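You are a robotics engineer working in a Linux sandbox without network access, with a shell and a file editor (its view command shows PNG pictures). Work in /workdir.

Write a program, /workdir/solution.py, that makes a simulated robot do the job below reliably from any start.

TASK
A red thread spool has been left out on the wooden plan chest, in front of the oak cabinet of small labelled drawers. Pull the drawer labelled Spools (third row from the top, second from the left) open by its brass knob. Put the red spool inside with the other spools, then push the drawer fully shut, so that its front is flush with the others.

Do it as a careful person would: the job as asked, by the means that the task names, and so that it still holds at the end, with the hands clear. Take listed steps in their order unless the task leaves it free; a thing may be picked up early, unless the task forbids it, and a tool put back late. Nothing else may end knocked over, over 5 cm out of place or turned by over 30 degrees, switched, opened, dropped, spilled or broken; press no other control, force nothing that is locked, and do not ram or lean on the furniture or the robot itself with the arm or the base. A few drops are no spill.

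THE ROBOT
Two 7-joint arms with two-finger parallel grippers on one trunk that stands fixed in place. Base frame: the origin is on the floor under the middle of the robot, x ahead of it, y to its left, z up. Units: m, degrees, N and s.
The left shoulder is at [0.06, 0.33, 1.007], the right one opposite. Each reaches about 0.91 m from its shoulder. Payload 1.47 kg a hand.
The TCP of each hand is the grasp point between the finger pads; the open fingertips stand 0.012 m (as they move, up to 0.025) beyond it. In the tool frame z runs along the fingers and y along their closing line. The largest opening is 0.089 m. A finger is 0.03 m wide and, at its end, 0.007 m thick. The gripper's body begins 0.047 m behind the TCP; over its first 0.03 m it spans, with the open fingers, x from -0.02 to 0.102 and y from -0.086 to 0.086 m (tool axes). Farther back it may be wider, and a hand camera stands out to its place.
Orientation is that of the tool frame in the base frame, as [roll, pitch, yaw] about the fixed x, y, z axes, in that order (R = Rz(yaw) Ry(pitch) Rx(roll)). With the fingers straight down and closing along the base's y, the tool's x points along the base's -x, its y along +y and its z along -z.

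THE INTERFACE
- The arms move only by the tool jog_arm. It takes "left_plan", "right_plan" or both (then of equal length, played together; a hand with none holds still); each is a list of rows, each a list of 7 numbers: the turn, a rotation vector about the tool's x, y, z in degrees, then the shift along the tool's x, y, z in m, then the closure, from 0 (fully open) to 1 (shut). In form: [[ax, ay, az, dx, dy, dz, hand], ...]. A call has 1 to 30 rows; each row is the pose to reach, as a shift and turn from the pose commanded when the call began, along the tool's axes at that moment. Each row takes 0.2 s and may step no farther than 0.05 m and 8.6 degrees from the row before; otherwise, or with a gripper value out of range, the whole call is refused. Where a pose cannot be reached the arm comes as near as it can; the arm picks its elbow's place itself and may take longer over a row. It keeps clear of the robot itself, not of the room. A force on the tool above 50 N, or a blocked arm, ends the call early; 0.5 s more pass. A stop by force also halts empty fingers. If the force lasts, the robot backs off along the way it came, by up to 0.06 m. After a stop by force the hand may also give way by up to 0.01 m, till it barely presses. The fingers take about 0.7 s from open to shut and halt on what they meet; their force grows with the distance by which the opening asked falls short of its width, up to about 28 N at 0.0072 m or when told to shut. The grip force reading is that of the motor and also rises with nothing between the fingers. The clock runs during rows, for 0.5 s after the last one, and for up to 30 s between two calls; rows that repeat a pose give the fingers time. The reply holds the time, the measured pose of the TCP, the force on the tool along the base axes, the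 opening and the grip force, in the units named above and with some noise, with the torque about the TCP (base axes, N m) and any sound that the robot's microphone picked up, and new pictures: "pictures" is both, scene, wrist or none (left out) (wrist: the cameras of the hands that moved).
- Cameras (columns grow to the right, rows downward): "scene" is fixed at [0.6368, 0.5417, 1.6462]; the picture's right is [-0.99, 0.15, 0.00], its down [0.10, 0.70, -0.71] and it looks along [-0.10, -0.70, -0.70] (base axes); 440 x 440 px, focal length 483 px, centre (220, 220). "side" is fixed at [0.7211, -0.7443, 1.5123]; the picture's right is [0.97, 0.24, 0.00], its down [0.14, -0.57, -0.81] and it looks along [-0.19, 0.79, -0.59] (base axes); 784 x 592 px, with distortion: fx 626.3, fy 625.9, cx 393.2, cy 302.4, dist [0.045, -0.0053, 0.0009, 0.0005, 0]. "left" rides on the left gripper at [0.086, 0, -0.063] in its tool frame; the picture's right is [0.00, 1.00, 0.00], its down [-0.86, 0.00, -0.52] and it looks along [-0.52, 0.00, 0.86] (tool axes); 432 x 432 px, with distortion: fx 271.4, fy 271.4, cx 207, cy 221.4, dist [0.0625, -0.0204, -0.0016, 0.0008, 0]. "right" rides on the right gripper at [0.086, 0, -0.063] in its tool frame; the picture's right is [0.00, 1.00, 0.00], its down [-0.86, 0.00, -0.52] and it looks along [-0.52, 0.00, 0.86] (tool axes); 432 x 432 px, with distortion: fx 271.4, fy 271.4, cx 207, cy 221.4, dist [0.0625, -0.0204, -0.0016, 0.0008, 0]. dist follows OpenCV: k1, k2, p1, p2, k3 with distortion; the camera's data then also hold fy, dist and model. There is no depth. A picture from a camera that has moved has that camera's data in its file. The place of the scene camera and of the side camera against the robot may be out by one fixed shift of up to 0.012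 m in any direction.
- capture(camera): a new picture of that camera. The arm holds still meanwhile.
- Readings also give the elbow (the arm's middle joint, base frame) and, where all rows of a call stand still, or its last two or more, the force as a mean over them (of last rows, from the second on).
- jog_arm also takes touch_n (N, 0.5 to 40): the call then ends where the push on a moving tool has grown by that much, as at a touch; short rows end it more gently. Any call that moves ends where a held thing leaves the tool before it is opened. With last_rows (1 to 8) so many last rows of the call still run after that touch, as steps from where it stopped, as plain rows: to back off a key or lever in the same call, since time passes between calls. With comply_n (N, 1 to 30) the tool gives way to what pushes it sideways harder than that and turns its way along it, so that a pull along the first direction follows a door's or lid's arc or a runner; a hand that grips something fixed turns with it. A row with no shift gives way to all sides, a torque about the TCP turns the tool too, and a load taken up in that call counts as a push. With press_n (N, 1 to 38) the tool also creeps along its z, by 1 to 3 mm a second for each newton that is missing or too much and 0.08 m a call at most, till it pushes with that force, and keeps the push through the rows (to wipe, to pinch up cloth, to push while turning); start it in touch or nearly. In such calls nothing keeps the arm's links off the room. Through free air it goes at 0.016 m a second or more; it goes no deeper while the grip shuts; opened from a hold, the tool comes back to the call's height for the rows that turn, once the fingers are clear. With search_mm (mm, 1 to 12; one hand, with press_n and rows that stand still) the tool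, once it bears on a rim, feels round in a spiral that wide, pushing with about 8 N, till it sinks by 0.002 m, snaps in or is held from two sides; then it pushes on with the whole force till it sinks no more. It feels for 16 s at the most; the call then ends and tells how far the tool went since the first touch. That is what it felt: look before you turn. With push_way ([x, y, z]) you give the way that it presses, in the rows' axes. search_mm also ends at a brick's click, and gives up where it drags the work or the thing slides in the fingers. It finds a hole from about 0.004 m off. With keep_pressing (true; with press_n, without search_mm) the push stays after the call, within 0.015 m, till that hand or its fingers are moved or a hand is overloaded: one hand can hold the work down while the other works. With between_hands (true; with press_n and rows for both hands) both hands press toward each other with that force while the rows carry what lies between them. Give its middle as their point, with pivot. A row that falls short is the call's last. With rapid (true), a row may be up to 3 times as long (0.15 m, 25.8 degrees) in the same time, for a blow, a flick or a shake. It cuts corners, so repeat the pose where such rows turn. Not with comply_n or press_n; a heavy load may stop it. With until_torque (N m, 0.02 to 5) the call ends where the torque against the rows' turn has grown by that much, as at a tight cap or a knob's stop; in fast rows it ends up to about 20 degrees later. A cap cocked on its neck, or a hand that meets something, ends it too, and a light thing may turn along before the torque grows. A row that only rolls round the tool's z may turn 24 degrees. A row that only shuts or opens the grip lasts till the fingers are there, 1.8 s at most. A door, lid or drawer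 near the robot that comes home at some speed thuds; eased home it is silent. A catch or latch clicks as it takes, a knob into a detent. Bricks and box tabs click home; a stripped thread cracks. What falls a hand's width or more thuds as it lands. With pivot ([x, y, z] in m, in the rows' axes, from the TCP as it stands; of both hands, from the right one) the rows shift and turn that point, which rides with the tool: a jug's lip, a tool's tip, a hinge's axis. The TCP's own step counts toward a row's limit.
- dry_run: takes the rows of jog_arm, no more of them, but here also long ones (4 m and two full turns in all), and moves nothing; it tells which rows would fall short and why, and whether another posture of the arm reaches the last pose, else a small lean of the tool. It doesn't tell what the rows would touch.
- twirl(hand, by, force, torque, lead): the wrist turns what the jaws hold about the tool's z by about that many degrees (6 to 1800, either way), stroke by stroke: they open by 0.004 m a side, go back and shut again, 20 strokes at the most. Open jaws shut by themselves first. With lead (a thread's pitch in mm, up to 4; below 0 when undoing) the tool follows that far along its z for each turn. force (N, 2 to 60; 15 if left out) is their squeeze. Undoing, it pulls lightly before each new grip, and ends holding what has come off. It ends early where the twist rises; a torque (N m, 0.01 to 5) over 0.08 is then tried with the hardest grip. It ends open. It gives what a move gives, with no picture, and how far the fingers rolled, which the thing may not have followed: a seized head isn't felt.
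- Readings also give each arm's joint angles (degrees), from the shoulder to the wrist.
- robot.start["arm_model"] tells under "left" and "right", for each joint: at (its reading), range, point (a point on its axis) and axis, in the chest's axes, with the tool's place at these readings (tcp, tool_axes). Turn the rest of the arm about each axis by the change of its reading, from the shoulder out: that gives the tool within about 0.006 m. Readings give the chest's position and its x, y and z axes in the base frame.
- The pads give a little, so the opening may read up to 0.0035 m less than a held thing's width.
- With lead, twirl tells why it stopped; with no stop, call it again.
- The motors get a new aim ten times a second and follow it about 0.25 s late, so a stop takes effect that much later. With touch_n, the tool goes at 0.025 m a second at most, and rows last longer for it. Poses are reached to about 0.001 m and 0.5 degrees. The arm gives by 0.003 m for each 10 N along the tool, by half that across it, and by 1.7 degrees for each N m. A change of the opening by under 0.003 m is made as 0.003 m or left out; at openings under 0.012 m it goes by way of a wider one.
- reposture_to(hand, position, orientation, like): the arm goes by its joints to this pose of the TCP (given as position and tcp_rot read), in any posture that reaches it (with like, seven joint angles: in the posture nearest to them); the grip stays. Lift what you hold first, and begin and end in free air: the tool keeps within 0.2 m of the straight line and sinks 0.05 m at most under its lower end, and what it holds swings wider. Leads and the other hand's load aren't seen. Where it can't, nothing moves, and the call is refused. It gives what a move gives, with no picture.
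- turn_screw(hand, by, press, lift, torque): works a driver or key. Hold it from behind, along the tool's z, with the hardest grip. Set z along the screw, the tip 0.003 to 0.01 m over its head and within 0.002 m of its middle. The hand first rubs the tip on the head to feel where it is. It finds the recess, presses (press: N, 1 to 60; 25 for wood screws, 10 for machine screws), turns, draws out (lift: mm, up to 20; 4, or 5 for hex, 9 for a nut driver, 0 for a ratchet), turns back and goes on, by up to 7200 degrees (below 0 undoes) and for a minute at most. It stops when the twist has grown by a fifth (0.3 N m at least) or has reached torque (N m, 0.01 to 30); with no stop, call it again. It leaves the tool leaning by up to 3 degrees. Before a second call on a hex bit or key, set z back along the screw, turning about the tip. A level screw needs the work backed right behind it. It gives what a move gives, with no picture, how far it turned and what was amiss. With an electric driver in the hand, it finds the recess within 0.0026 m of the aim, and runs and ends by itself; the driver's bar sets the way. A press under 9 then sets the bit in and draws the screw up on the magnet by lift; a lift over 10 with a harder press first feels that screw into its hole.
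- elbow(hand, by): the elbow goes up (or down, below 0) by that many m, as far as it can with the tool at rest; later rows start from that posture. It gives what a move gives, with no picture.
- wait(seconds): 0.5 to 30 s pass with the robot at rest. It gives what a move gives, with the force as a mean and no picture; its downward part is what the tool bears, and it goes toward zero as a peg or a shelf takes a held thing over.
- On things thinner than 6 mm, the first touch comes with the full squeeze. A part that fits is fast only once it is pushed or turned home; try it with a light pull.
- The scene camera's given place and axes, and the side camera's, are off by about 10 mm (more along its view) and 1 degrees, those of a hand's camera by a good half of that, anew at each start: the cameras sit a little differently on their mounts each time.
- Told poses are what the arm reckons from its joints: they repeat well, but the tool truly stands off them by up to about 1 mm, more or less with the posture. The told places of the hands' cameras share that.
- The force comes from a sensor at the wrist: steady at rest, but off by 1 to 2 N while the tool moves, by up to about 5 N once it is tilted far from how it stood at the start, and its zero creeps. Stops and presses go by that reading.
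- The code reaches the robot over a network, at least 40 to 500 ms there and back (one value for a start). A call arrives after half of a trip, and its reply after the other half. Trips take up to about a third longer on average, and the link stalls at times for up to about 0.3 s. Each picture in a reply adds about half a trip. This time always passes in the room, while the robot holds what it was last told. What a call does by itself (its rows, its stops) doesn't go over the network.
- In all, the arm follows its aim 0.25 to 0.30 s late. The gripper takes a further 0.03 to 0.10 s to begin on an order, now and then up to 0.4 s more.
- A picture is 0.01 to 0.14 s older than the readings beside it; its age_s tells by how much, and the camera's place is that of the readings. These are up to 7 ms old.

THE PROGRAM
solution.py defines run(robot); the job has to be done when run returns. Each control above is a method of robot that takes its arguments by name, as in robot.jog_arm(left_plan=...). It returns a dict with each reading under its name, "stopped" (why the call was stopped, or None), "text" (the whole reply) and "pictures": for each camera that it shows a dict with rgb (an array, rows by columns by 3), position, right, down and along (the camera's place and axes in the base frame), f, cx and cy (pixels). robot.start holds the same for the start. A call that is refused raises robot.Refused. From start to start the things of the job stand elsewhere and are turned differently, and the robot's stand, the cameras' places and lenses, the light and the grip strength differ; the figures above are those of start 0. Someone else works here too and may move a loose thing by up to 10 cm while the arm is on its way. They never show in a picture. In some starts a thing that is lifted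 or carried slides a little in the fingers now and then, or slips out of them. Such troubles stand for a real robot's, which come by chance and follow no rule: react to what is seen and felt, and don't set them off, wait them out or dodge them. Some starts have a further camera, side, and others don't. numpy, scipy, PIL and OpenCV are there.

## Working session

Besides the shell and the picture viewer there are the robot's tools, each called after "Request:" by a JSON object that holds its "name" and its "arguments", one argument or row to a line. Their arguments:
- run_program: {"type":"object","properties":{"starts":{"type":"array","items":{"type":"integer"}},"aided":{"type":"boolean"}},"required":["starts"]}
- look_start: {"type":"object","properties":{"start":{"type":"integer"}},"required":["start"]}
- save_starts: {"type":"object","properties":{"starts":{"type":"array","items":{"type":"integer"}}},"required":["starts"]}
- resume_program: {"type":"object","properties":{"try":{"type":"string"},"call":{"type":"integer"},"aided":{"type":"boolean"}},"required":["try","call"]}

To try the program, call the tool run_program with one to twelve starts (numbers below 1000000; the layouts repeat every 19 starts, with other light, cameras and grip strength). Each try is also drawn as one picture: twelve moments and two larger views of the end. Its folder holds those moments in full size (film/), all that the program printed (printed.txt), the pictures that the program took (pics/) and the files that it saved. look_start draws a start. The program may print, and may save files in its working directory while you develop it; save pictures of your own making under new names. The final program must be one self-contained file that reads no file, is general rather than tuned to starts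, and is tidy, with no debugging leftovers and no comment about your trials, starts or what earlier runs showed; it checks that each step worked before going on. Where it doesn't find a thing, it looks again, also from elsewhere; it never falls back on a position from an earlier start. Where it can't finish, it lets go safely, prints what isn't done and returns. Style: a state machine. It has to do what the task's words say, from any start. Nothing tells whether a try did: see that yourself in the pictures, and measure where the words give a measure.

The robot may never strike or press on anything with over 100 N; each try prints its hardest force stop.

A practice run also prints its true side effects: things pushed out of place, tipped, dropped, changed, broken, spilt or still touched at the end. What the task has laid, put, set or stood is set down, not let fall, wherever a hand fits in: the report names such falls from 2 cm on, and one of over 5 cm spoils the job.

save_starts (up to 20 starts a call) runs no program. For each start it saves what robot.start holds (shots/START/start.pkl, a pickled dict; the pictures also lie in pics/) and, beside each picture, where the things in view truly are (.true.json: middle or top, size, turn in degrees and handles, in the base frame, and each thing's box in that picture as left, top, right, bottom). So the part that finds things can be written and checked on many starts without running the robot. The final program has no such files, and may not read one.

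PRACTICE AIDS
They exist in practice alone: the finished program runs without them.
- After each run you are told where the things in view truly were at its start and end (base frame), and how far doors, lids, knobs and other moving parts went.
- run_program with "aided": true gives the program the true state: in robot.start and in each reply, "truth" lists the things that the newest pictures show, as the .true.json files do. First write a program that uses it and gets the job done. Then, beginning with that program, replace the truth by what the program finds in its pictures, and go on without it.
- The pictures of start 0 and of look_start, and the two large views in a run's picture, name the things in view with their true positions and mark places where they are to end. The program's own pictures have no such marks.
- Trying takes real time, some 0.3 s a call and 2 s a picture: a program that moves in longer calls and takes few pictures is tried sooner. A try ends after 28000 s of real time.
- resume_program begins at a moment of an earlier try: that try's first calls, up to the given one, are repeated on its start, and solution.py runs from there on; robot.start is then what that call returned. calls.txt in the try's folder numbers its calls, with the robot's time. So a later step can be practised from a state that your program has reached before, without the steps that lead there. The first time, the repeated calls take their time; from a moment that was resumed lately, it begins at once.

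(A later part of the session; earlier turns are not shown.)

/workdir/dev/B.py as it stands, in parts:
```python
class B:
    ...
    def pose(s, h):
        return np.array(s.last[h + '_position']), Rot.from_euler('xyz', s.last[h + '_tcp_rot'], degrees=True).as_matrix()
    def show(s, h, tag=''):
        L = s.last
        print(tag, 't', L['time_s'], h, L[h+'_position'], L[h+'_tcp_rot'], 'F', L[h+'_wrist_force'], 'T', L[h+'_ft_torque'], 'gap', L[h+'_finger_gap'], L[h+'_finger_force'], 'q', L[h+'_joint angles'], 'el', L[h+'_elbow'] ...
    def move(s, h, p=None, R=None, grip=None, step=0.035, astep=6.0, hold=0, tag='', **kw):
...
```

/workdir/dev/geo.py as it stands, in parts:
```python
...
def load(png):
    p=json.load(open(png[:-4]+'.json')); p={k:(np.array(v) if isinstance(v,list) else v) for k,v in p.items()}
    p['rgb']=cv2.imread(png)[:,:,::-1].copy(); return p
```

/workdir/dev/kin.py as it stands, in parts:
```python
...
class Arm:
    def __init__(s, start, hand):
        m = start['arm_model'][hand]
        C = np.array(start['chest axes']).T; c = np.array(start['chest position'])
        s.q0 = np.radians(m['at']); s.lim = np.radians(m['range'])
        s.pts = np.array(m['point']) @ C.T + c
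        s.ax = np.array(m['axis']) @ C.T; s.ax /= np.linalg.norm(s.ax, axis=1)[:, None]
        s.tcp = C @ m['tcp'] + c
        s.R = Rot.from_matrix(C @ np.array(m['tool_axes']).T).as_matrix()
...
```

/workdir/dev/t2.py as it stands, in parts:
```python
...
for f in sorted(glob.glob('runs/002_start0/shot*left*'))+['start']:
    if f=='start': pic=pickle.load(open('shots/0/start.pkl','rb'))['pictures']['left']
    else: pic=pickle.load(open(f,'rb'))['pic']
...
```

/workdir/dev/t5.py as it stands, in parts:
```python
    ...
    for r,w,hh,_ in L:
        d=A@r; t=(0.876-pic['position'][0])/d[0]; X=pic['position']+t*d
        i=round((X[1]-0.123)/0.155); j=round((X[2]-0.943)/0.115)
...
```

View /workdir/dev/a.png

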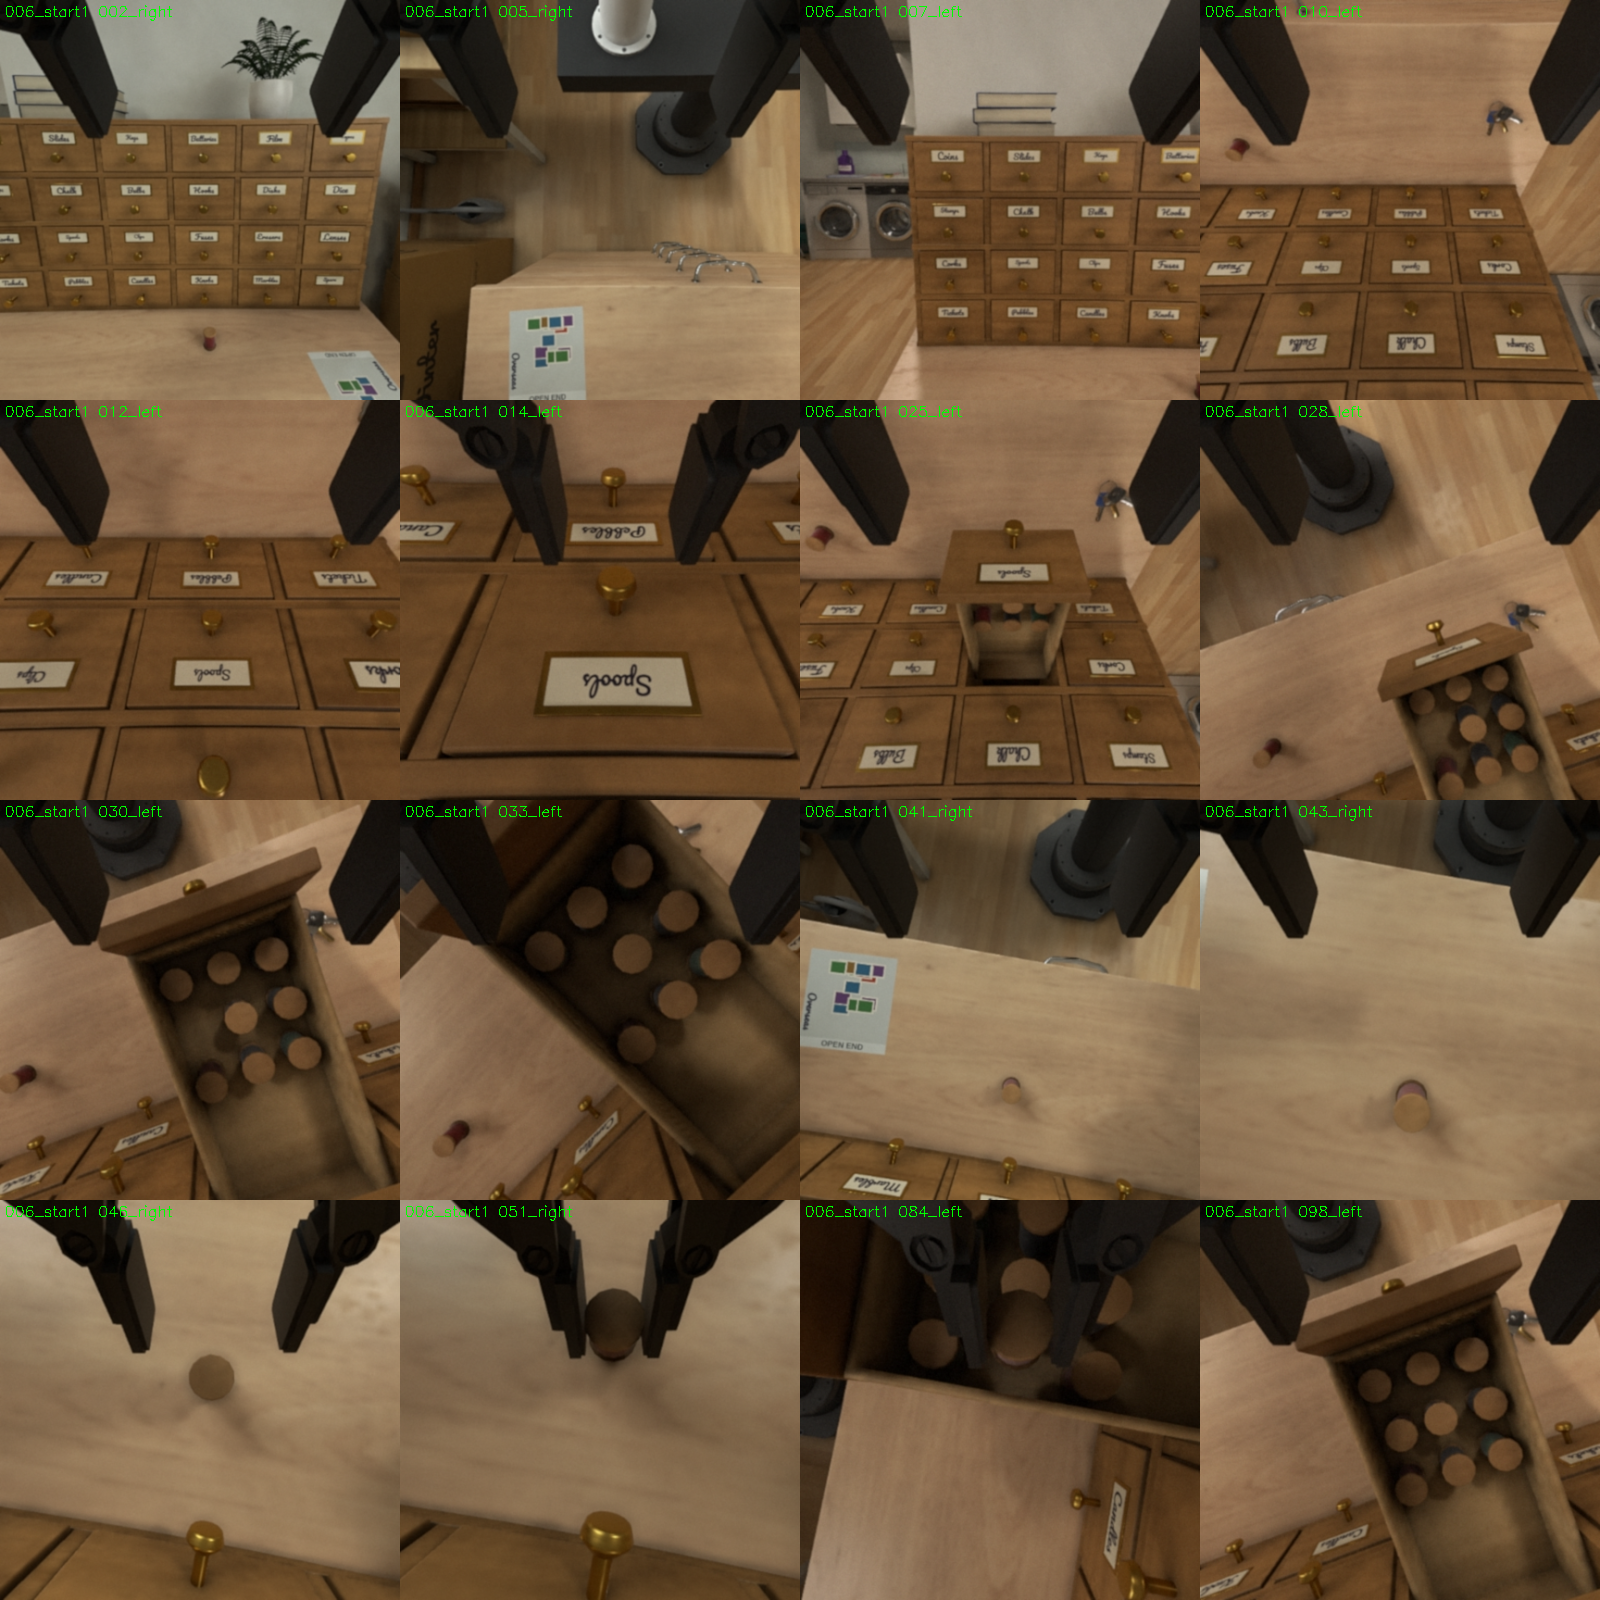

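```bash
cd /workdir; cp solution.py dev/aided.py; cat > solution.py <<'E'
"""Put the red spool into the drawer labelled Spools and push the drawer shut.

The hand cameras find the cabinet by its grid of labels, which also calibrates their mounts.
From then on all places are in the cabinet's frame: its origin is the middle of the Spools label
with the drawer shut, x goes into the cabinet, y to the left and z up. Units: m, degrees, N.
"""
import itertools
import math
from collections import Counter, namedtuple

import cv2
import numpy as np
from scipy.optimize import least_squares
from scipy.spatial.transform import Rotation

INWARD, LEFTWARD, UP = np.eye(3)

# The cabinet, the drawer and the top of the plan chest.
COLUMNS, ROWS = 6, 4
SPOOLS_COLUMN, SPOOLS_ROW = 1, 2                # from the left and from the top, counted from 0
PITCH = np.array([0.155, 0.115])
LABEL_WIDTH = 0.0656
FACE = 0.0025
KNOB_TIP, KNOB_HEIGHT, KNOB_RADIUS = -0.026, -0.0415, 0.0105
PANEL = ([FACE, -0.07, -0.077], [FACE + 0.013, 0.07, 0.026])
INNER_HALF_WIDTH, WALL, FLOOR = 0.0615, 0.0055, -0.068
FULL_OPENING, FLUSH = 0.206, 0.001
TABLE = -0.203
TABLE_ZONE = ([-0.30, -0.78], [FACE, 0.26])
HANDOVER_SPOT = np.array([-0.17, -0.21])
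TRAVEL_HEIGHT = 0.10

# The spools.
SPOOL_RADIUS, THREAD_RADIUS, SPOOL_LENGTH, FLANGE = 0.014, 0.012, 0.036, 0.003

# The robot.
FULL_GAP = 0.0888
WRIST_BACK, WRIST_OFFSET, WRIST_REACH = 0.247, 0.076, 0.638
POSTURES = {'survey': [46, -38, -7, 131, -44, 52, -124],
            'down': [5, -20, 0, 125, 0, 50, 0],
            'level': [43, 12, 0, 143, 51, -64, -20]}
FAST, STEADY, SLOW, CREEP = 0.035, 0.015, 0.005, 0.001          # m a row

Spool = namedtuple('Spool', 'centre axis')
Pose = namedtuple('Pose', 'position axes')
Grasp = namedtuple('Grasp', 'spool azimuth lean width')


class Trouble(Exception):
    """A step did not work out."""


# ---------------------------------------------------------------------------------- geometry

def unit(vector):
    return vector / np.linalg.norm(vector)


def heading(azimuth):
    return np.array([math.cos(math.radians(azimuth)), math.sin(math.radians(azimuth)), 0.0])


def azimuth_of(vector):
    return math.degrees(math.atan2(vector[1], vector[0]))


def wrap(angle, period=360.0):
    return (angle + period / 2) % period - period / 2


def tool_axes(lean, azimuth, camera_on_top=True):
    """Fingers lean from straight down toward the azimuth and close along a level line."""
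    along = math.sin(math.radians(lean)) * heading(azimuth) - math.cos(math.radians(lean)) * UP
    closing = heading(azimuth + (-90 if camera_on_top else 90))
    return np.column_stack([np.cross(closing, along), closing, along])


def box_distance(points, low, high):
    excess = np.maximum(np.asarray(low) - points, points - np.asarray(high))
    return np.linalg.norm(np.maximum(excess, 0), axis=-1) + np.minimum(excess.max(-1), 0)


def circle(centre, axis, radius, count=32):
    first = unit(np.cross(axis, INWARD if abs(axis[2]) > 0.7 else UP))
    angles = np.linspace(0, 2 * math.pi, count, endpoint=False)[:, None]
    return centre + radius * (np.cos(angles) * first + np.sin(angles) * np.cross(axis, first))


class Frame:
    """The frame that the program works in: the base frame until the cabinet is found."""

    def __init__(self):
        self.set(np.zeros(3), 0.0)

    def set(self, origin, yaw):
        self.origin, self.yaw = np.array(origin, float), yaw
        self.axes = Rotation.from_euler('z', yaw).as_matrix()

    def from_base(self, position, axes):
        return Pose(self.axes.T @ (position - self.origin), self.axes.T @ axes)

    def to_base(self, position, axes):
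        return Pose(self.origin + self.axes @ position, self.axes @ axes)


# ------------------------------------------------------------------------------------ seeing

class View:
    """A picture of a hand's camera; mount is that camera's shift and turn off its told place."""

    def __init__(self, picture, mount, frame):
        self.rgb, self.mount, self.frame = picture['rgb'], mount, frame
        self.told = Pose(np.array(picture['position'], float),
                         np.array([picture['right'], picture['down'], picture['along']], float).T)
        self.focal = np.array([picture['f'], picture.get('fy', picture['f'])], float)
        self.middle = np.array([picture['cx'], picture['cy']], float)
        self.distortion = np.array(picture.get('dist', np.zeros(5)), float)
        self.logs = np.log(cv2.GaussianBlur(self.rgb.astype(np.float32), (0, 0), 0.7) + 3)

    @property
    def pose(self):
        position, axes = self.told
        turn = Rotation.from_rotvec(self.mount[3:]).as_matrix()
        return self.frame.from_base(position + axes @ self.mount[:3], axes @ turn)

    def rays(self, pixels):
        matrix = np.array([[self.focal[0], 0, self.middle[0]], [0, self.focal[1], self.middle[1]], [0, 0, 1]])
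        flat = cv2.undistortPoints(np.asarray(pixels, float).reshape(-1, 1, 2), matrix, self.distortion)[:, 0]
        return np.column_stack([flat, np.ones(len(flat))]) @ self.pose.axes.T

    def project(self, points):
        position, axes = self.pose
        local = (points - position) @ axes
        x, y = np.moveaxis(np.clip(local[..., :2] / np.maximum(local[..., 2:], 1e-6), -1.2, 1.2), -1, 0)
        k1, k2, p1, p2, k3 = self.distortion
        r2 = x * x + y * y
        gain = 1 + r2 * (k1 + r2 * (k2 + r2 * k3))
        bent = [x * gain + 2 * p1 * x * y + p2 * (r2 + 2 * x * x), y * gain + 2 * p2 * x * y + p1 * (r2 + 2 * y * y)]
        return np.stack(bent, -1) * self.focal + self.middle

    def sample(self, points):
        """Log colours at a two-dimensional array of points; NaN outside the picture."""
        pixels = self.project(points).astype(np.float32)
        return cv2.remap(self.logs, pixels, None, cv2.INTER_LINEAR, borderValue=(math.nan,) * 3)


def find_labels(view):
    """Pale oblongs on an upright face: for each, the ray to its middle (camera axes) and its angular width."""
    paleness = np.exp(view.logs[..., 2] - view.logs[..., 0])
    corner = np.array(paleness.shape[::-1]) - 3
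    groups = []
    for level in np.arange(0.40, 0.92, 0.03):
        contours, _ = cv2.findContours((paleness > level).astype(np.uint8), cv2.RETR_LIST, cv2.CHAIN_APPROX_NONE)
        for contour in contours:
            if not 25 < len(contour) < 700 or cv2.contourArea(contour, oriented=True) > -60:
                continue
            if contour.min() < 2 or (contour > corner).any():
                continue
            rays = view.rays(contour)
            if rays[:, 0].min() < 0.2:
                continue
            flat = (rays[:, 1:] / rays[:, :1]).astype(np.float32)
            moments, size = cv2.moments(flat), np.ptp(flat, axis=0)
            if moments['m00'] <= 0.8 * np.prod(cv2.minAreaRect(flat)[1]) or not 1.7 < size[0] / size[1] < 3.6:
                continue
            middle = np.array([moments['m10'], moments['m01']]) / moments['m00']
            group = next((g for g in groups if np.abs(g[0][:2] - middle).max() < 0.3 * size[1]), None)
            if group is None:
                groups.append([np.append(middle, size[0])])
            else:
                group.append(np.append(middle, size[0]))
    labels = []
    for group in groups:
        if len(group) >= 3:
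            y, z, width = np.median(group, axis=0)
            ray = view.pose.axes.T @ [1, y, z]
            labels.append((ray / ray[2], width))
    return labels


class Cabinet:
    """Fits the cabinet's frame and the cameras' mounts to the labels in all pictures given."""

    def __init__(self, frame, mounts):
        self.frame, self.mounts = frame, mounts
        self.pitch = PITCH.copy()
        self.sightings = []

    def add(self, view):
        self.sightings.append((view, find_labels(view)))

    def on_grid(self, view, labels, tolerance):
        """The labels that lie on the grid, as (ray, (column, row)) counted from the frame's origin."""
        position, axes = view.pose
        matches = []
        for ray, width in labels:
            way = axes @ ray
            spot = (position - way * position[0] / way[0])[1:]
            cell = np.round(spot / self.pitch)
            if (np.abs(spot - cell * self.pitch).max() < tolerance
                    and 0.75 < -width * position[0] / LABEL_WIDTH < 1.25):
                matches.append((ray, cell))
        return matches

    def guess(self):
        """Lay the frame on whichever label, at whichever distance and turn, puts most labels on the grid."""
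        view, labels = max(self.sightings, key=lambda sighting: len(sighting[1]))
        self.frame.set(np.zeros(3), 0.0)
        position, axes = view.pose
        anchors = [axes @ ray / (axes @ ray)[0] * LABEL_WIDTH / width for ray, width in labels[:8]]
        best = (0, np.zeros(3), 0.0)
        for anchor, scale, yaw in itertools.product(anchors, np.arange(0.85, 1.1, 0.025), range(-24, 25, 3)):
            self.frame.set(position + scale * anchor, math.radians(yaw))
            score = sum(len(self.on_grid(view, labels, tolerance)) for tolerance in (0.005, 0.015))
            if score > best[0]:
                best = (score, self.frame.origin, self.frame.yaw)
        self.frame.set(*best[1:])

    def refine(self):
        """Adjust frame, pitch and mounts together; gives the grid cells that were seen."""
        for tolerance in (0.035, 0.008):
            matched = [(view, self.on_grid(view, labels, tolerance)) for view, labels in self.sightings]
            matched = [(view, *map(np.array, zip(*matches))) for view, matches in matched if matches]
            if sum(len(rays) for _, rays, _ in matched) < 8:
                return np.zeros((0, 2))

            def errors(values):
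                self.frame.set(values[:3], values[3])
                self.pitch = values[4:6].copy()
                self.mounts[:] = values[6:].reshape(self.mounts.shape)
                parts = [0.3 * (self.mounts / np.repeat([0.005, 0.01], 3)).ravel(), 0.3 * (self.pitch - PITCH) / 0.001]
                for view, rays, cells in matched:
                    position, axes = view.pose
                    local = (np.insert(cells * self.pitch, 0, 0, axis=1) - position) @ axes
                    parts.append(((local[:, :2] / local[:, 2:] - rays[:, :2]) * view.focal).ravel())
                return np.concatenate(parts)

            first = np.concatenate([self.frame.origin, [self.frame.yaw], self.pitch, self.mounts.ravel()])
            errors(least_squares(errors, first, loss='soft_l1', f_scale=0.5, x_scale=0.01).x)
        return np.vstack([cells for _, _, cells in matched])

    def locate(self):
        """True once the whole grid is seen, so that the Spools drawer can be counted off."""
        self.guess()
        cells = self.refine()
        if not len(cells) or tuple(np.ptp(cells, axis=0) + 1) != (COLUMNS, ROWS):
            self.frame.set(np.zeros(3), 0.0)
            self.mounts[:] = 0
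            return False
        shift = (cells.max(axis=0) - [SPOOLS_COLUMN, SPOOLS_ROW]) * self.pitch
        self.frame.set(self.frame.origin + self.frame.axes @ [0, *shift], self.frame.yaw)
        return True


def measure_opening(view):
    """How far the Spools label stands out of the cabinet, or None if it is not in the picture."""
    position, axes = view.pose
    for ray, width in find_labels(view):
        way = axes @ ray
        spot = position - way * position[2] / way[2]
        if (abs(spot[1]) < 0.008 and -FULL_OPENING - 0.03 < spot[0] < 0.01
                and 0.85 < width * (spot[0] - position[0]) / LABEL_WIDTH < 1.15):
            return -spot[0]
    return None


def plane_grid(origin, across, down, low, high, step):
    first, second = np.meshgrid(*(np.arange(a, b + step / 2, step) for a, b in zip(low, high)))
    return origin + first[..., None] * across + second[..., None] * down


def peaks(scores, spacing, least):
    """Indices of the local maxima, the highest first."""
    scores = np.nan_to_num(scores).astype(np.float32)
    spots = np.argwhere((scores >= cv2.dilate(scores, np.ones((spacing, spacing), np.uint8))) & (scores > least))
    return sorted(map(tuple, spots), key=lambda spot: -scores[spot])


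def spool_colours(view, points, opening):
    """How much redder (thread) and how much yellower (flanges) than the table top each point looks."""
    eye = view.pose.position

    def at_height(height):
        return eye + (points - eye) * (height - eye[2]) / np.minimum(points[..., 2:] - eye[2], -1e-6)

    logs = view.sample(points)
    bare = (box_distance(at_height(TABLE)[..., :2], *TABLE_ZONE) < 0) & np.isfinite(logs[..., 0])
    for height in np.linspace(PANEL[0][2], min(PANEL[1][2], eye[2]), 6):
        bare &= box_distance(at_height(height)[..., :2], [FACE - opening, PANEL[0][1]], [1, PANEL[1][1]]) > 0
    if bare.sum() < 100:
        return np.zeros(points.shape[:2] + (2,), np.float32)
    tint = logs[..., 1:] - logs[..., :1]
    lit = bare & (logs[..., 0] > np.percentile(logs[bare][:, 0], 80) - 0.6)
    green, blue = np.moveaxis(tint - np.median(tint[lit], axis=0), -1, 0)
    colours = np.stack([0.3 * blue - green, green - blue], -1)
    return np.where(bare[..., None], colours, 0).astype(np.float32)


def match_spool(view, spot, opening):
    """Fit a standing or lying spool near a spot of the table; gives the likeness and the spool."""
    eye, step, half, margin = view.pose.position, 0.0006, 54, 36
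    sight = unit(spot - eye)
    across = unit(np.cross(sight, view.pose.axes[:, 1]))
    plane = np.column_stack([across, np.cross(sight, across)])
    extent = np.full(2, (half + margin) * step)
    colours = spool_colours(view, plane_grid(spot, *plane.T, -extent, extent, step), opening)
    patch = np.clip(colours / 0.16, 0, 1)
    blur = 0.9 * np.linalg.norm(spot - eye) / view.focal[0] / step

    def on_plane(points):
        ways = points - eye
        return (eye + ways * ((spot - eye) @ sight) / (ways @ sight)[..., None] - spot) @ plane / step

    def likeness(axis):
        centre = np.append(spot[:2], TABLE + (SPOOL_LENGTH / 2 if axis[2] else SPOOL_RADIUS))
        toward = axis if axis @ sight < 0 else -axis
        end = SPOOL_LENGTH / 2
        template = np.zeros((2 * half + 1, 2 * half + 1, 2), np.float32)
        for limits, radius, colour in (((-end, FLANGE - end), SPOOL_RADIUS, (0.3, 0.6)),
                                       ((FLANGE - end, end - FLANGE), THREAD_RADIUS, (1, 0)),
                                       ((end - FLANGE, end), SPOOL_RADIUS, (0, 1))):
            rims = on_plane(np.vstack([circle(centre + toward * limit, axis, radius) for limit in limits]))
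            cv2.fillConvexPoly(template, cv2.convexHull(np.int32((rims + half) * 16)), colour, shift=4)
        scores = cv2.matchTemplate(patch, cv2.GaussianBlur(template, (0, 0), blur), cv2.TM_CCOEFF_NORMED)
        _, score, _, best = cv2.minMaxLoc(scores)
        way = spot + plane @ (on_plane(centre) + best - margin) * step - eye
        return score, Spool(eye + way * (centre[2] - eye[2]) / way[2], axis)

    if patch.max() < 0.4:
        return 0.0, None
    lying = max((likeness(heading(angle)) for angle in range(0, 180, 15)), key=lambda fit: fit[0])
    finer = [likeness(heading(azimuth_of(lying[1].axis) + turn)) for turn in (-6, -3, 3, 6)]
    return max([likeness(UP), lying] + finer, key=lambda fit: fit[0])


def find_spool(view, opening, expected=None):
    """The red spool on the table top, or None."""
    step = 0.002
    points = plane_grid(UP * (TABLE + SPOOL_RADIUS), INWARD, LEFTWARD, *TABLE_ZONE, step)
    redness = cv2.GaussianBlur(spool_colours(view, points, opening)[..., 0], (0, 0), 0.004 / step)
    spots = [points[index] for index in peaks(redness, 15, 0.04)[:6]]
    if expected is not None:
        spots.append(expected.centre)
    score, spool = max((match_spool(view, spot, opening) for spot in spots), key=lambda fit: fit[0], default=(0, None))
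    if spool is not None:
        score, spool = match_spool(view, spool.centre, opening)
    find_spool.score = score
    return spool if score > 0.6 else None


def find_tops(view, opening):
    """Middles of the spools that stand in the drawer: bright discs with a sharp rim all round."""
    step, height = 0.001, FLOOR + SPOOL_LENGTH
    side = INNER_HALF_WIDTH - SPOOL_RADIUS + 0.004
    low, high = [PANEL[1][0] + SPOOL_RADIUS - 0.004 - opening, -side], [FACE - SPOOL_RADIUS, side]
    points = plane_grid(UP * height, INWARD, LEFTWARD, low, high, step)
    contrast = []
    for spoke in circle(np.zeros(3), UP, 1.0, 24):
        inside, outside = (view.sample(points + spoke * (SPOOL_RADIUS + off))[..., 0] for off in (-0.0016, 0.0016))
        contrast.append(np.nan_to_num(inside - outside))
    contrast = np.array(contrast)
    all_round = np.percentile(contrast, 25, axis=0)
    sharpness = cv2.GaussianBlur(np.tanh(contrast / 0.5).mean(axis=0), (0, 0), 1.0)
    find_tops.all = [(points[i].round(4)[:2], round(float(sharpness[i]), 2), round(float(all_round[i]), 2)) for i in peaks(sharpness, 25, 0.03)]
    return [points[index] for index in peaks(sharpness, 25, 0.15) if all_round[index] > 0.05]


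# ---------------------------------------------------------------------------------- planning

def box_edges(low, high, spacing):
    lines = [np.linspace(a, b, max(2, int((b - a) / spacing) + 2)) for a, b in zip(low, high)]
    grid = np.stack(np.meshgrid(*lines), -1).reshape(-1, 3)
    return grid[(np.isclose(grid, low) | np.isclose(grid, high)).sum(axis=1) >= 2]


def hand_outline(gap):
    """Points on the edges of the gripper and its camera, in the tool frame."""
    half = gap / 2
    tip = 0.025 - 0.013 * (gap / FULL_GAP) ** 2
    knuckle = [(half + 0.014, tip - 0.044), (min(half + 0.051, 0.086), -0.045), (0.053, -0.07)]
    finger = np.vstack([box_edges([-0.016, half, tip - 0.045], [0.016, half + 0.007, tip], 0.008),
                        box_edges([-0.008, half, tip - 0.045], [0.008, half + 0.012, tip - 0.01], 0.008),
                        *(np.linspace([x, *a], [x, *b], 10) for x in (-0.007, 0.007) for a, b in zip(knuckle, knuckle[1:]))])
    return np.vstack([finger, finger * [1, -1, 1],
                      box_edges([-0.022, -0.053, -0.1], [0.028, 0.053, -0.047], 0.015),
                      box_edges([-0.04, -0.05, -0.29], [0.04, 0.05, -0.1], 0.03),
                      box_edges([-0.058, -0.017, -0.125], [-0.035, 0.017, -0.083], 0.015),
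                      box_edges([0.068, -0.017, -0.102], [0.106, 0.017, -0.06], 0.012)])


def clearance(points, opening, tops=()):
    """The least distance of the points from the cabinet, its knobs, the open drawer and the spools in it."""
    out = INWARD * opening
    mirrored = np.column_stack([points[:, 0], np.abs(points[:, 1]), points[:, 2]])
    from_knob = points - UP * KNOB_HEIGHT
    from_any_knob = np.column_stack([points[:, 0], wrap(from_knob[:, 1:], PITCH)])
    knob = ([KNOB_TIP, -KNOB_RADIUS, -KNOB_RADIUS], [FACE, KNOB_RADIUS, KNOB_RADIUS])
    distances = [FACE - points[:, 0], box_distance(from_any_knob, *knob), box_distance(from_knob + out, *knob),
                 box_distance(points + out, *PANEL),
                 box_distance(mirrored + out, [FACE, INNER_HALF_WIDTH, PANEL[0][2]], [1, INNER_HALF_WIDTH + WALL, 0]),
                 box_distance(mirrored + out, [FACE, -1, PANEL[0][2]], [1, INNER_HALF_WIDTH, FLOOR - 0.004])]
    for top in tops:
        beside = np.column_stack([np.linalg.norm(points[:, :2] - top[:2], axis=1), points[:, 2]])
        distances.append(box_distance(beside, [-1, -1], [SPOOL_RADIUS, top[2]]))
    return min(distance.min() for distance in distances)


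def placed(outline, pose):
    return pose.position + outline @ pose.axes.T


def along_path(poses, spacing=0.02):
    """The poses of a path, with more of them in between."""
    for first, second in zip(poses, poses[1:]):
        turn = Rotation.from_matrix(first.axes.T @ second.axes).as_rotvec()
        count = max(np.linalg.norm(second.position - first.position), 0.1 * np.linalg.norm(turn)) / spacing
        for share in np.linspace(0, 1, int(count) + 2):
            yield Pose(first.position + share * (second.position - first.position),
                       first.axes @ Rotation.from_rotvec(share * turn).as_matrix())


def shifted(pose, by):
    return Pose(pose.position + by, pose.axes)


def grasp_pose(grasp):
    """A standing spool is taken by both flanges, a lying one with the fingertips just above the table."""
    axes = tool_axes(grasp.lean, grasp.azimuth)
    if grasp.spool.axis[2]:
        return Pose(grasp.spool.centre + 0.013 * UP - 0.016 * axes[:, 2], axes)
    lean = math.radians(grasp.lean)
    rise = 0.0035 + 0.016 * abs(math.sin(lean)) + 0.006 * math.cos(lean) - SPOOL_RADIUS
    return Pose(grasp.spool.centre + max(rise, 0) * UP - (0.018 - min(rise, 0)) * axes[:, 2], axes)


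def carried(grasp, spot, azimuth, level):
    """The same grasp with the spool resting on another spot and the hand turned to another azimuth."""
    turn = Rotation.from_euler('z', azimuth - grasp.azimuth, degrees=True)
    height = SPOOL_LENGTH / 2 if grasp.spool.axis[2] else SPOOL_RADIUS
    axis = UP if grasp.spool.axis[2] else turn.apply(grasp.spool.axis)
    return grasp._replace(spool=Spool(np.append(spot[:2], level + height), axis), azimuth=azimuth)


def way_in(pose):
    """The poses that lead down to this one: at travel height, near, and right over it."""
    forward = np.cross(UP, pose.axes[:, 1])
    near = pose.position - 0.10 * pose.axes[:, 2] - 0.06 * forward
    high = np.append((near - 0.05 * forward)[:2], max(TRAVEL_HEIGHT, near[2]))
    return [Pose(high, pose.axes), Pose(near, pose.axes), shifted(pose, -0.045 * pose.axes[:, 2])]


def table_room(hand, grasp, opening):
    """Room that the hand has on its way into a grasp on the table; below zero if it cannot be done."""
    pose = grasp_pose(grasp)
    path = way_in(pose) + [pose]
    outline = hand_outline(grasp.width + 0.03)
    if not all(map(hand.reaches, path)) or placed(outline, pose)[:, 2].min() < TABLE + 0.002:
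        return -1.0
    return clearance(np.vstack([placed(outline, step) for step in along_path(path)]), opening)


def table_grasps(hand, spool, opening, leans):
    """The grasps that this hand can make, the easiest first."""
    radial = hand.azimuth_to(spool.centre)
    if spool.axis[2]:
        ways = [(radial + turn, 2 * SPOOL_RADIUS) for turn in range(-30, 31, 10)]
    else:
        ways = [(radial + wrap(azimuth_of(spool.axis) + 90 * quarter - radial),
                 SPOOL_LENGTH if quarter % 2 else 2 * SPOOL_RADIUS) for quarter in range(4)]
    rated = []
    for (azimuth, width), (rank, lean) in itertools.product(ways, enumerate(leans)):
        turn = abs(azimuth - radial)
        if turn <= hand.free_turn(lean):
            grasp = Grasp(spool, azimuth, lean, width)
            room = table_room(hand, grasp, opening)
            if room > 0.005:
                rated.append((turn / 20 + rank / 2 + max(0, 0.018 - room) / 0.003, grasp))
    return [grasp for _, grasp in sorted(rated, key=lambda entry: entry[0])]


def plan_drop(hand, grasp, opening, tops):
    """The roomiest free spot among the other spools for a spool held like this, or None."""
    others = np.array(tops)[:, :2]
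    spots = plane_grid(np.zeros(3), INWARD, LEFTWARD, others.min(axis=0) - 0.004, others.max(axis=0) + 0.004, 0.002)
    spots = spots.reshape(-1, 3)
    spots = spots[np.linalg.norm(spots[:, None, :2] - others, axis=2).min(axis=1) > 2 * SPOOL_RADIUS + 0.005]
    outline = hand_outline(grasp.width + 0.006)
    best, most = None, 0.0015
    for azimuth, spot in itertools.product(range(-90, -39, 5), spots):
        drop = carried(grasp, spot, azimuth, FLOOR)
        pose = grasp_pose(drop)
        if hand.reaches(pose) and hand.reaches(shifted(pose, 0.045 * UP)):
            centre, axis = drop.spool
            rims = [circle(centre + 0.006 * UP + end * axis * SPOOL_LENGTH / 2, axis, SPOOL_RADIUS) for end in (-1, 0, 1)]
            room = clearance(np.vstack([placed(outline, pose), *rims]), opening, tops)
            if room > most:
                best, most = drop, room
    plan_drop.room = most
    return best


def plan_handover(hand, taker, grasp, opening):
    """How to set the spool down so that the other grasp, the one for the drawer, can be made; or None."""
    radial = hand.azimuth_to(HANDOVER_SPOT)
    turns = sorted(range(-120, 121, 5), key=abs)
    for azimuth in (radial + turn for turn in turns if abs(turn) <= hand.free_turn(grasp.lean)):
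        drop = carried(grasp, HANDOVER_SPOT, azimuth, TABLE)
        askew = wrap(azimuth_of(drop.spool.axis) - taker.azimuth_to(HANDOVER_SPOT), 180)
        if ((drop.spool.axis[2] or abs(askew) < 12) and abs(azimuth - grasp.azimuth) < 170
                and table_room(hand, drop, opening) > 0.005):
            return drop
    return None


# ------------------------------------------------------------------------------------ moving

class Hand:
    """One arm with its gripper and camera."""

    def __init__(self, robot, name, frame, mount):
        self.robot, self.name, self.frame, self.mount = robot, name, frame, mount
        self.reading = robot.start
        self.side = 1 if name == 'left' else -1
        self.closure = 0.0
        self.posture = None
        shoulder = robot.start['arm_model'][name]['point'][1]
        self.shoulder = robot.start['chest position'] + np.array(robot.start['chest axes']).T @ shoulder

    @property
    def pose(self):
        axes = Rotation.from_euler('xyz', self.reading[self.name + '_tcp_rot'], degrees=True).as_matrix()
        return self.frame.from_base(np.array(self.reading[self.name + '_position']), axes)

    @property
    def gap(self):
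        return self.reading[self.name + '_finger_gap']

    def from_shoulder(self, point):
        return point - self.frame.axes.T @ (self.shoulder - self.frame.origin)

    def azimuth_to(self, point):
        return azimuth_of(self.from_shoulder(np.append(point[:2], 0)))

    def reaches(self, pose):
        along = pose.axes[:, 2]
        wrist = self.from_shoulder(pose.position - WRIST_BACK * along)
        beside = np.linalg.norm(wrist - (wrist @ along) * along)
        return math.hypot(wrist @ along, beside - WRIST_OFFSET) < WRIST_REACH

    @staticmethod
    def free_turn(lean):
        """How far a leaning hand may turn out of the arm's plane; the wrist is nearly straight at larger leans."""
        return float(np.interp(lean, [10, 20, 30, 40], [120, 60, 35, 12]))

    def look(self):
        return View(self.robot.capture(camera=self.name)['pictures'][self.name], self.mount, self.frame)

    def jog(self, pose, step=FAST, touch=None, rest=1):
        """Go straight to a pose; False if the arm was stopped on the way."""
        for _ in range(10):
            position, axes = self.pose
            shift = axes.T @ (pose.position - position)
            turn = Rotation.from_matrix(axes.T @ pose.axes).as_rotvec(degrees=True)
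            count = max(1, math.ceil(np.linalg.norm(shift) / step), math.ceil(np.linalg.norm(turn) / 5))
            shares = [min(row / count, 1) for row in range(1, min(count + rest, 30) + 1)]
            rows = [[*map(float, share * turn), *map(float, share * shift), self.closure] for share in shares]
            guard = {'touch_n': touch} if touch else {}
            self.reading = self.robot.jog_arm(**{self.name + '_plan': rows}, **guard)
            self.log('jog')
            if self.reading['stopped']:
                return False
            if shares[-1] == 1:
                return True
        return False

    def move(self, pose, step=FAST, touch=None, within=0.006):
        """Go to a pose through free air, and make sure of being there."""
        for _ in range(3):
            if not self.jog(pose, step, touch):
                raise Trouble(f'the {self.name} hand was stopped: {self.reading["stopped"]}')
            if np.linalg.norm(self.pose.position - pose.position) < within:
                return
        raise Trouble(f'the {self.name} hand does not reach its aim')

    def grip(self, gap):
        self.closure = float(np.clip(1 - gap / FULL_GAP, 0, 1))
        self.reading = self.robot.jog_arm(**{self.name + '_plan': [[0.0] * 6 + [self.closure]] * 3})
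        self.log('grip')

    def travel(self, pose, posture):
        """Go to a pose high above the table, by the joints if the arm has to change its posture."""
        if posture != self.posture:
            position, axes = self.frame.to_base(*pose)
            self.reading = self.robot.reposture_to(
                hand=self.name, position=position.tolist(), like=POSTURES[posture],
                orientation=Rotation.from_matrix(axes).as_euler('xyz', degrees=True).tolist())
            self.log('rep')
            if self.reading['stopped']:
                raise Trouble(f'the {self.name} arm was stopped: {self.reading["stopped"]}')
            self.posture = posture
        self.move(pose)

    def withdraw(self):
        """Back along the fingers and up to travel height."""
        if self.posture in ('down', 'level') and self.pose.position[2] < TRAVEL_HEIGHT - 0.02:
            high, near, over = way_in(self.pose)
            self.move(over, STEADY)
            self.move(near)
            self.move(high)

    def park(self):
        self.withdraw()
        self.travel(self.frame.from_base(self.shoulder + [0.34, 0.05 * self.side, 0.11], tool_axes(25, 0)), 'down')

    def log(self, tag):
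        r, n = self.reading, self.name
        LOG.append(f"{r['time_s']:.1f} {tag} {n} {np.round(self.pose.position, 4)} {r[n + '_tcp_rot']} F{r[n + '_wrist_force']} g{self.gap} "
                   f"q{np.round(r[n + '_joint angles']).astype(int)} ez{r[n + '_elbow'][2]:.2f} {(r['stopped'] or '')[:150]} {'SHORT' if 'reach' in r['text'] else ''}")


LOG = []


def note(*words):
    LOG.append('# ' + ' '.join(map(str, words)))


# ------------------------------------------------------------------------------------ the job

class Job:
    """The state machine: each state is a method that returns the next state."""

    MOST_VISITS = {'survey': 2, 'open_drawer': 5, 'inspect_drawer': 4, 'search_table': 12, 'shut_drawer': 5}

    def __init__(self, robot):
        self.robot = robot
        frame, mounts = Frame(), np.zeros((2, 6))
        self.left, self.right = (Hand(robot, name, frame, mount) for name, mount in zip(('left', 'right'), mounts))
        self.cabinet = Cabinet(frame, mounts)
        self.visits = Counter()
        self.opening = 0.0
        self.shut_reading = 0.0
        self.tops = []
        self.spool = None
        self.hand = self.grasp = self.drop = None
        self.spool_inside = False
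        self.drawer_shut = True

    def run(self):
        state = self.survey
        while state:
            name = state.__name__
            self.visits[name] += 1
            note(name)
            if self.visits[name] > self.MOST_VISITS.get(name, math.inf):
                state = self.give_up(name)
                continue
            try:
                state = state()
            except (Trouble, self.robot.Refused) as trouble:
                print(f'{name}: {trouble}')
                note(trouble)
                state = self.recover(state)
        if not self.spool_inside:
            print('Not done: the red spool was not seen to be in the Spools drawer.')
        if not self.drawer_shut:
            print('Not done: the Spools drawer is not fully shut.')
        if self.spool_inside and self.drawer_shut:
            print('Done: the red spool is in the Spools drawer, and the drawer is shut.')

    def give_up(self, name):
        return None if self.drawer_shut or name == 'shut_drawer' else self.shut_drawer

    def recover(self, state):
        """Let go safely, get clear, and choose where to go on."""
        try:
            if self.holding():
                self.put_back()
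            for hand in (self.left, self.right):
                if hand.closure > 0.9 and hand.gap > 0.005:
                    hand.grip(hand.gap + 0.015)
                hand.withdraw()
        except (Trouble, self.robot.Refused) as trouble:
            print(f'while getting clear: {trouble}')
        self.grasp = None
        return state if state.__name__ in self.MOST_VISITS else self.search_table

    # The cabinet and its drawer.

    def survey(self):
        hands = (self.right, self.left)
        for hand in hands:
            self.cabinet.add(View(self.robot.start['pictures'][hand.name], hand.mount, hand.frame))
        for ahead, inward, lean in ((0.36, 0.10, 47), (0.28, 0.02, 50), (0.32, 0.18, 40), (0.30, -0.10, 55)):
            for hand in hands:
                position = hand.shoulder + [ahead, -inward * hand.side, 0.19]
                hand.posture = None
                hand.travel(hand.frame.from_base(position, tool_axes(lean, 0, camera_on_top=False)), 'survey')
                self.cabinet.add(hand.look())
            if self.cabinet.locate():
                return self.calibrate
        raise Trouble('the grid of labels was not seen whole')

    def calibrate(self):
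        """With the camera turned over and nearer to the labels, its mount and the cabinet come out exactly."""
        self.right.park()
        self.left.travel(self.facing_drawer(0.206), 'level')
        self.cabinet.add(self.left.look())
        self.left.move(self.facing_drawer(0.0))
        view = self.left.look()
        self.cabinet.add(view)
        self.cabinet.refine()
        self.shut_reading = measure_opening(view) or 0.0
        f = self.cabinet.frame
        print('cab', f.origin.round(4), round(math.degrees(f.yaw), 2), self.cabinet.pitch.round(4), 'shut', round(self.shut_reading, 4))
        note(self.cabinet.mounts.round(4).tolist(), [len(l) for _, l in self.cabinet.sightings])
        return self.open_drawer

    @staticmethod
    def facing_drawer(opening):
        return Pose(np.array([-opening - 0.15, 0, TRAVEL_HEIGHT * min(1, 0.1 + opening / 0.15)]), tool_axes(80, 0))

    @staticmethod
    def at_knob(opening, short_by):
        return Pose(np.array([KNOB_TIP - opening - short_by, 0, KNOB_HEIGHT + 0.003]), tool_axes(80, 0))

    def face_drawer(self):
        """Bring the left hand in front of the drawer and measure how far that is open."""
        if self.left.posture != 'level':
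            self.left.withdraw()
            self.left.travel(Pose(np.array([-0.32, 0, 0.15]), tool_axes(30, -15)), 'down')
            self.left.travel(self.facing_drawer(FULL_OPENING), 'level')
        for stand_off in (0.0, 0.03, 0.07):
            self.left.move(shifted(self.facing_drawer(self.opening), stand_off * (0.5 * UP - INWARD)))
            seen = measure_opening(self.left.look())
            if seen is not None:
                self.opening = seen - self.shut_reading
                self.drawer_shut = self.opening < FLUSH
                note('opening', self.opening)
                return
        raise Trouble('the Spools label is not to be seen')

    def open_drawer(self):
        hand = self.left
        self.face_drawer()
        if self.opening > FULL_OPENING - 0.004:
            return self.inspect_drawer
        hand.grip(0.045)
        hand.move(self.at_knob(self.opening, 0.045), within=0.0015)
        hand.move(self.at_knob(self.opening, 0.005), SLOW, touch=8)
        hand.grip(0.0)
        if abs(hand.gap - 2 * KNOB_RADIUS) > 0.004:
            raise Trouble('the fingers missed the knob')
        self.drawer_shut = False
        start = hand.pose
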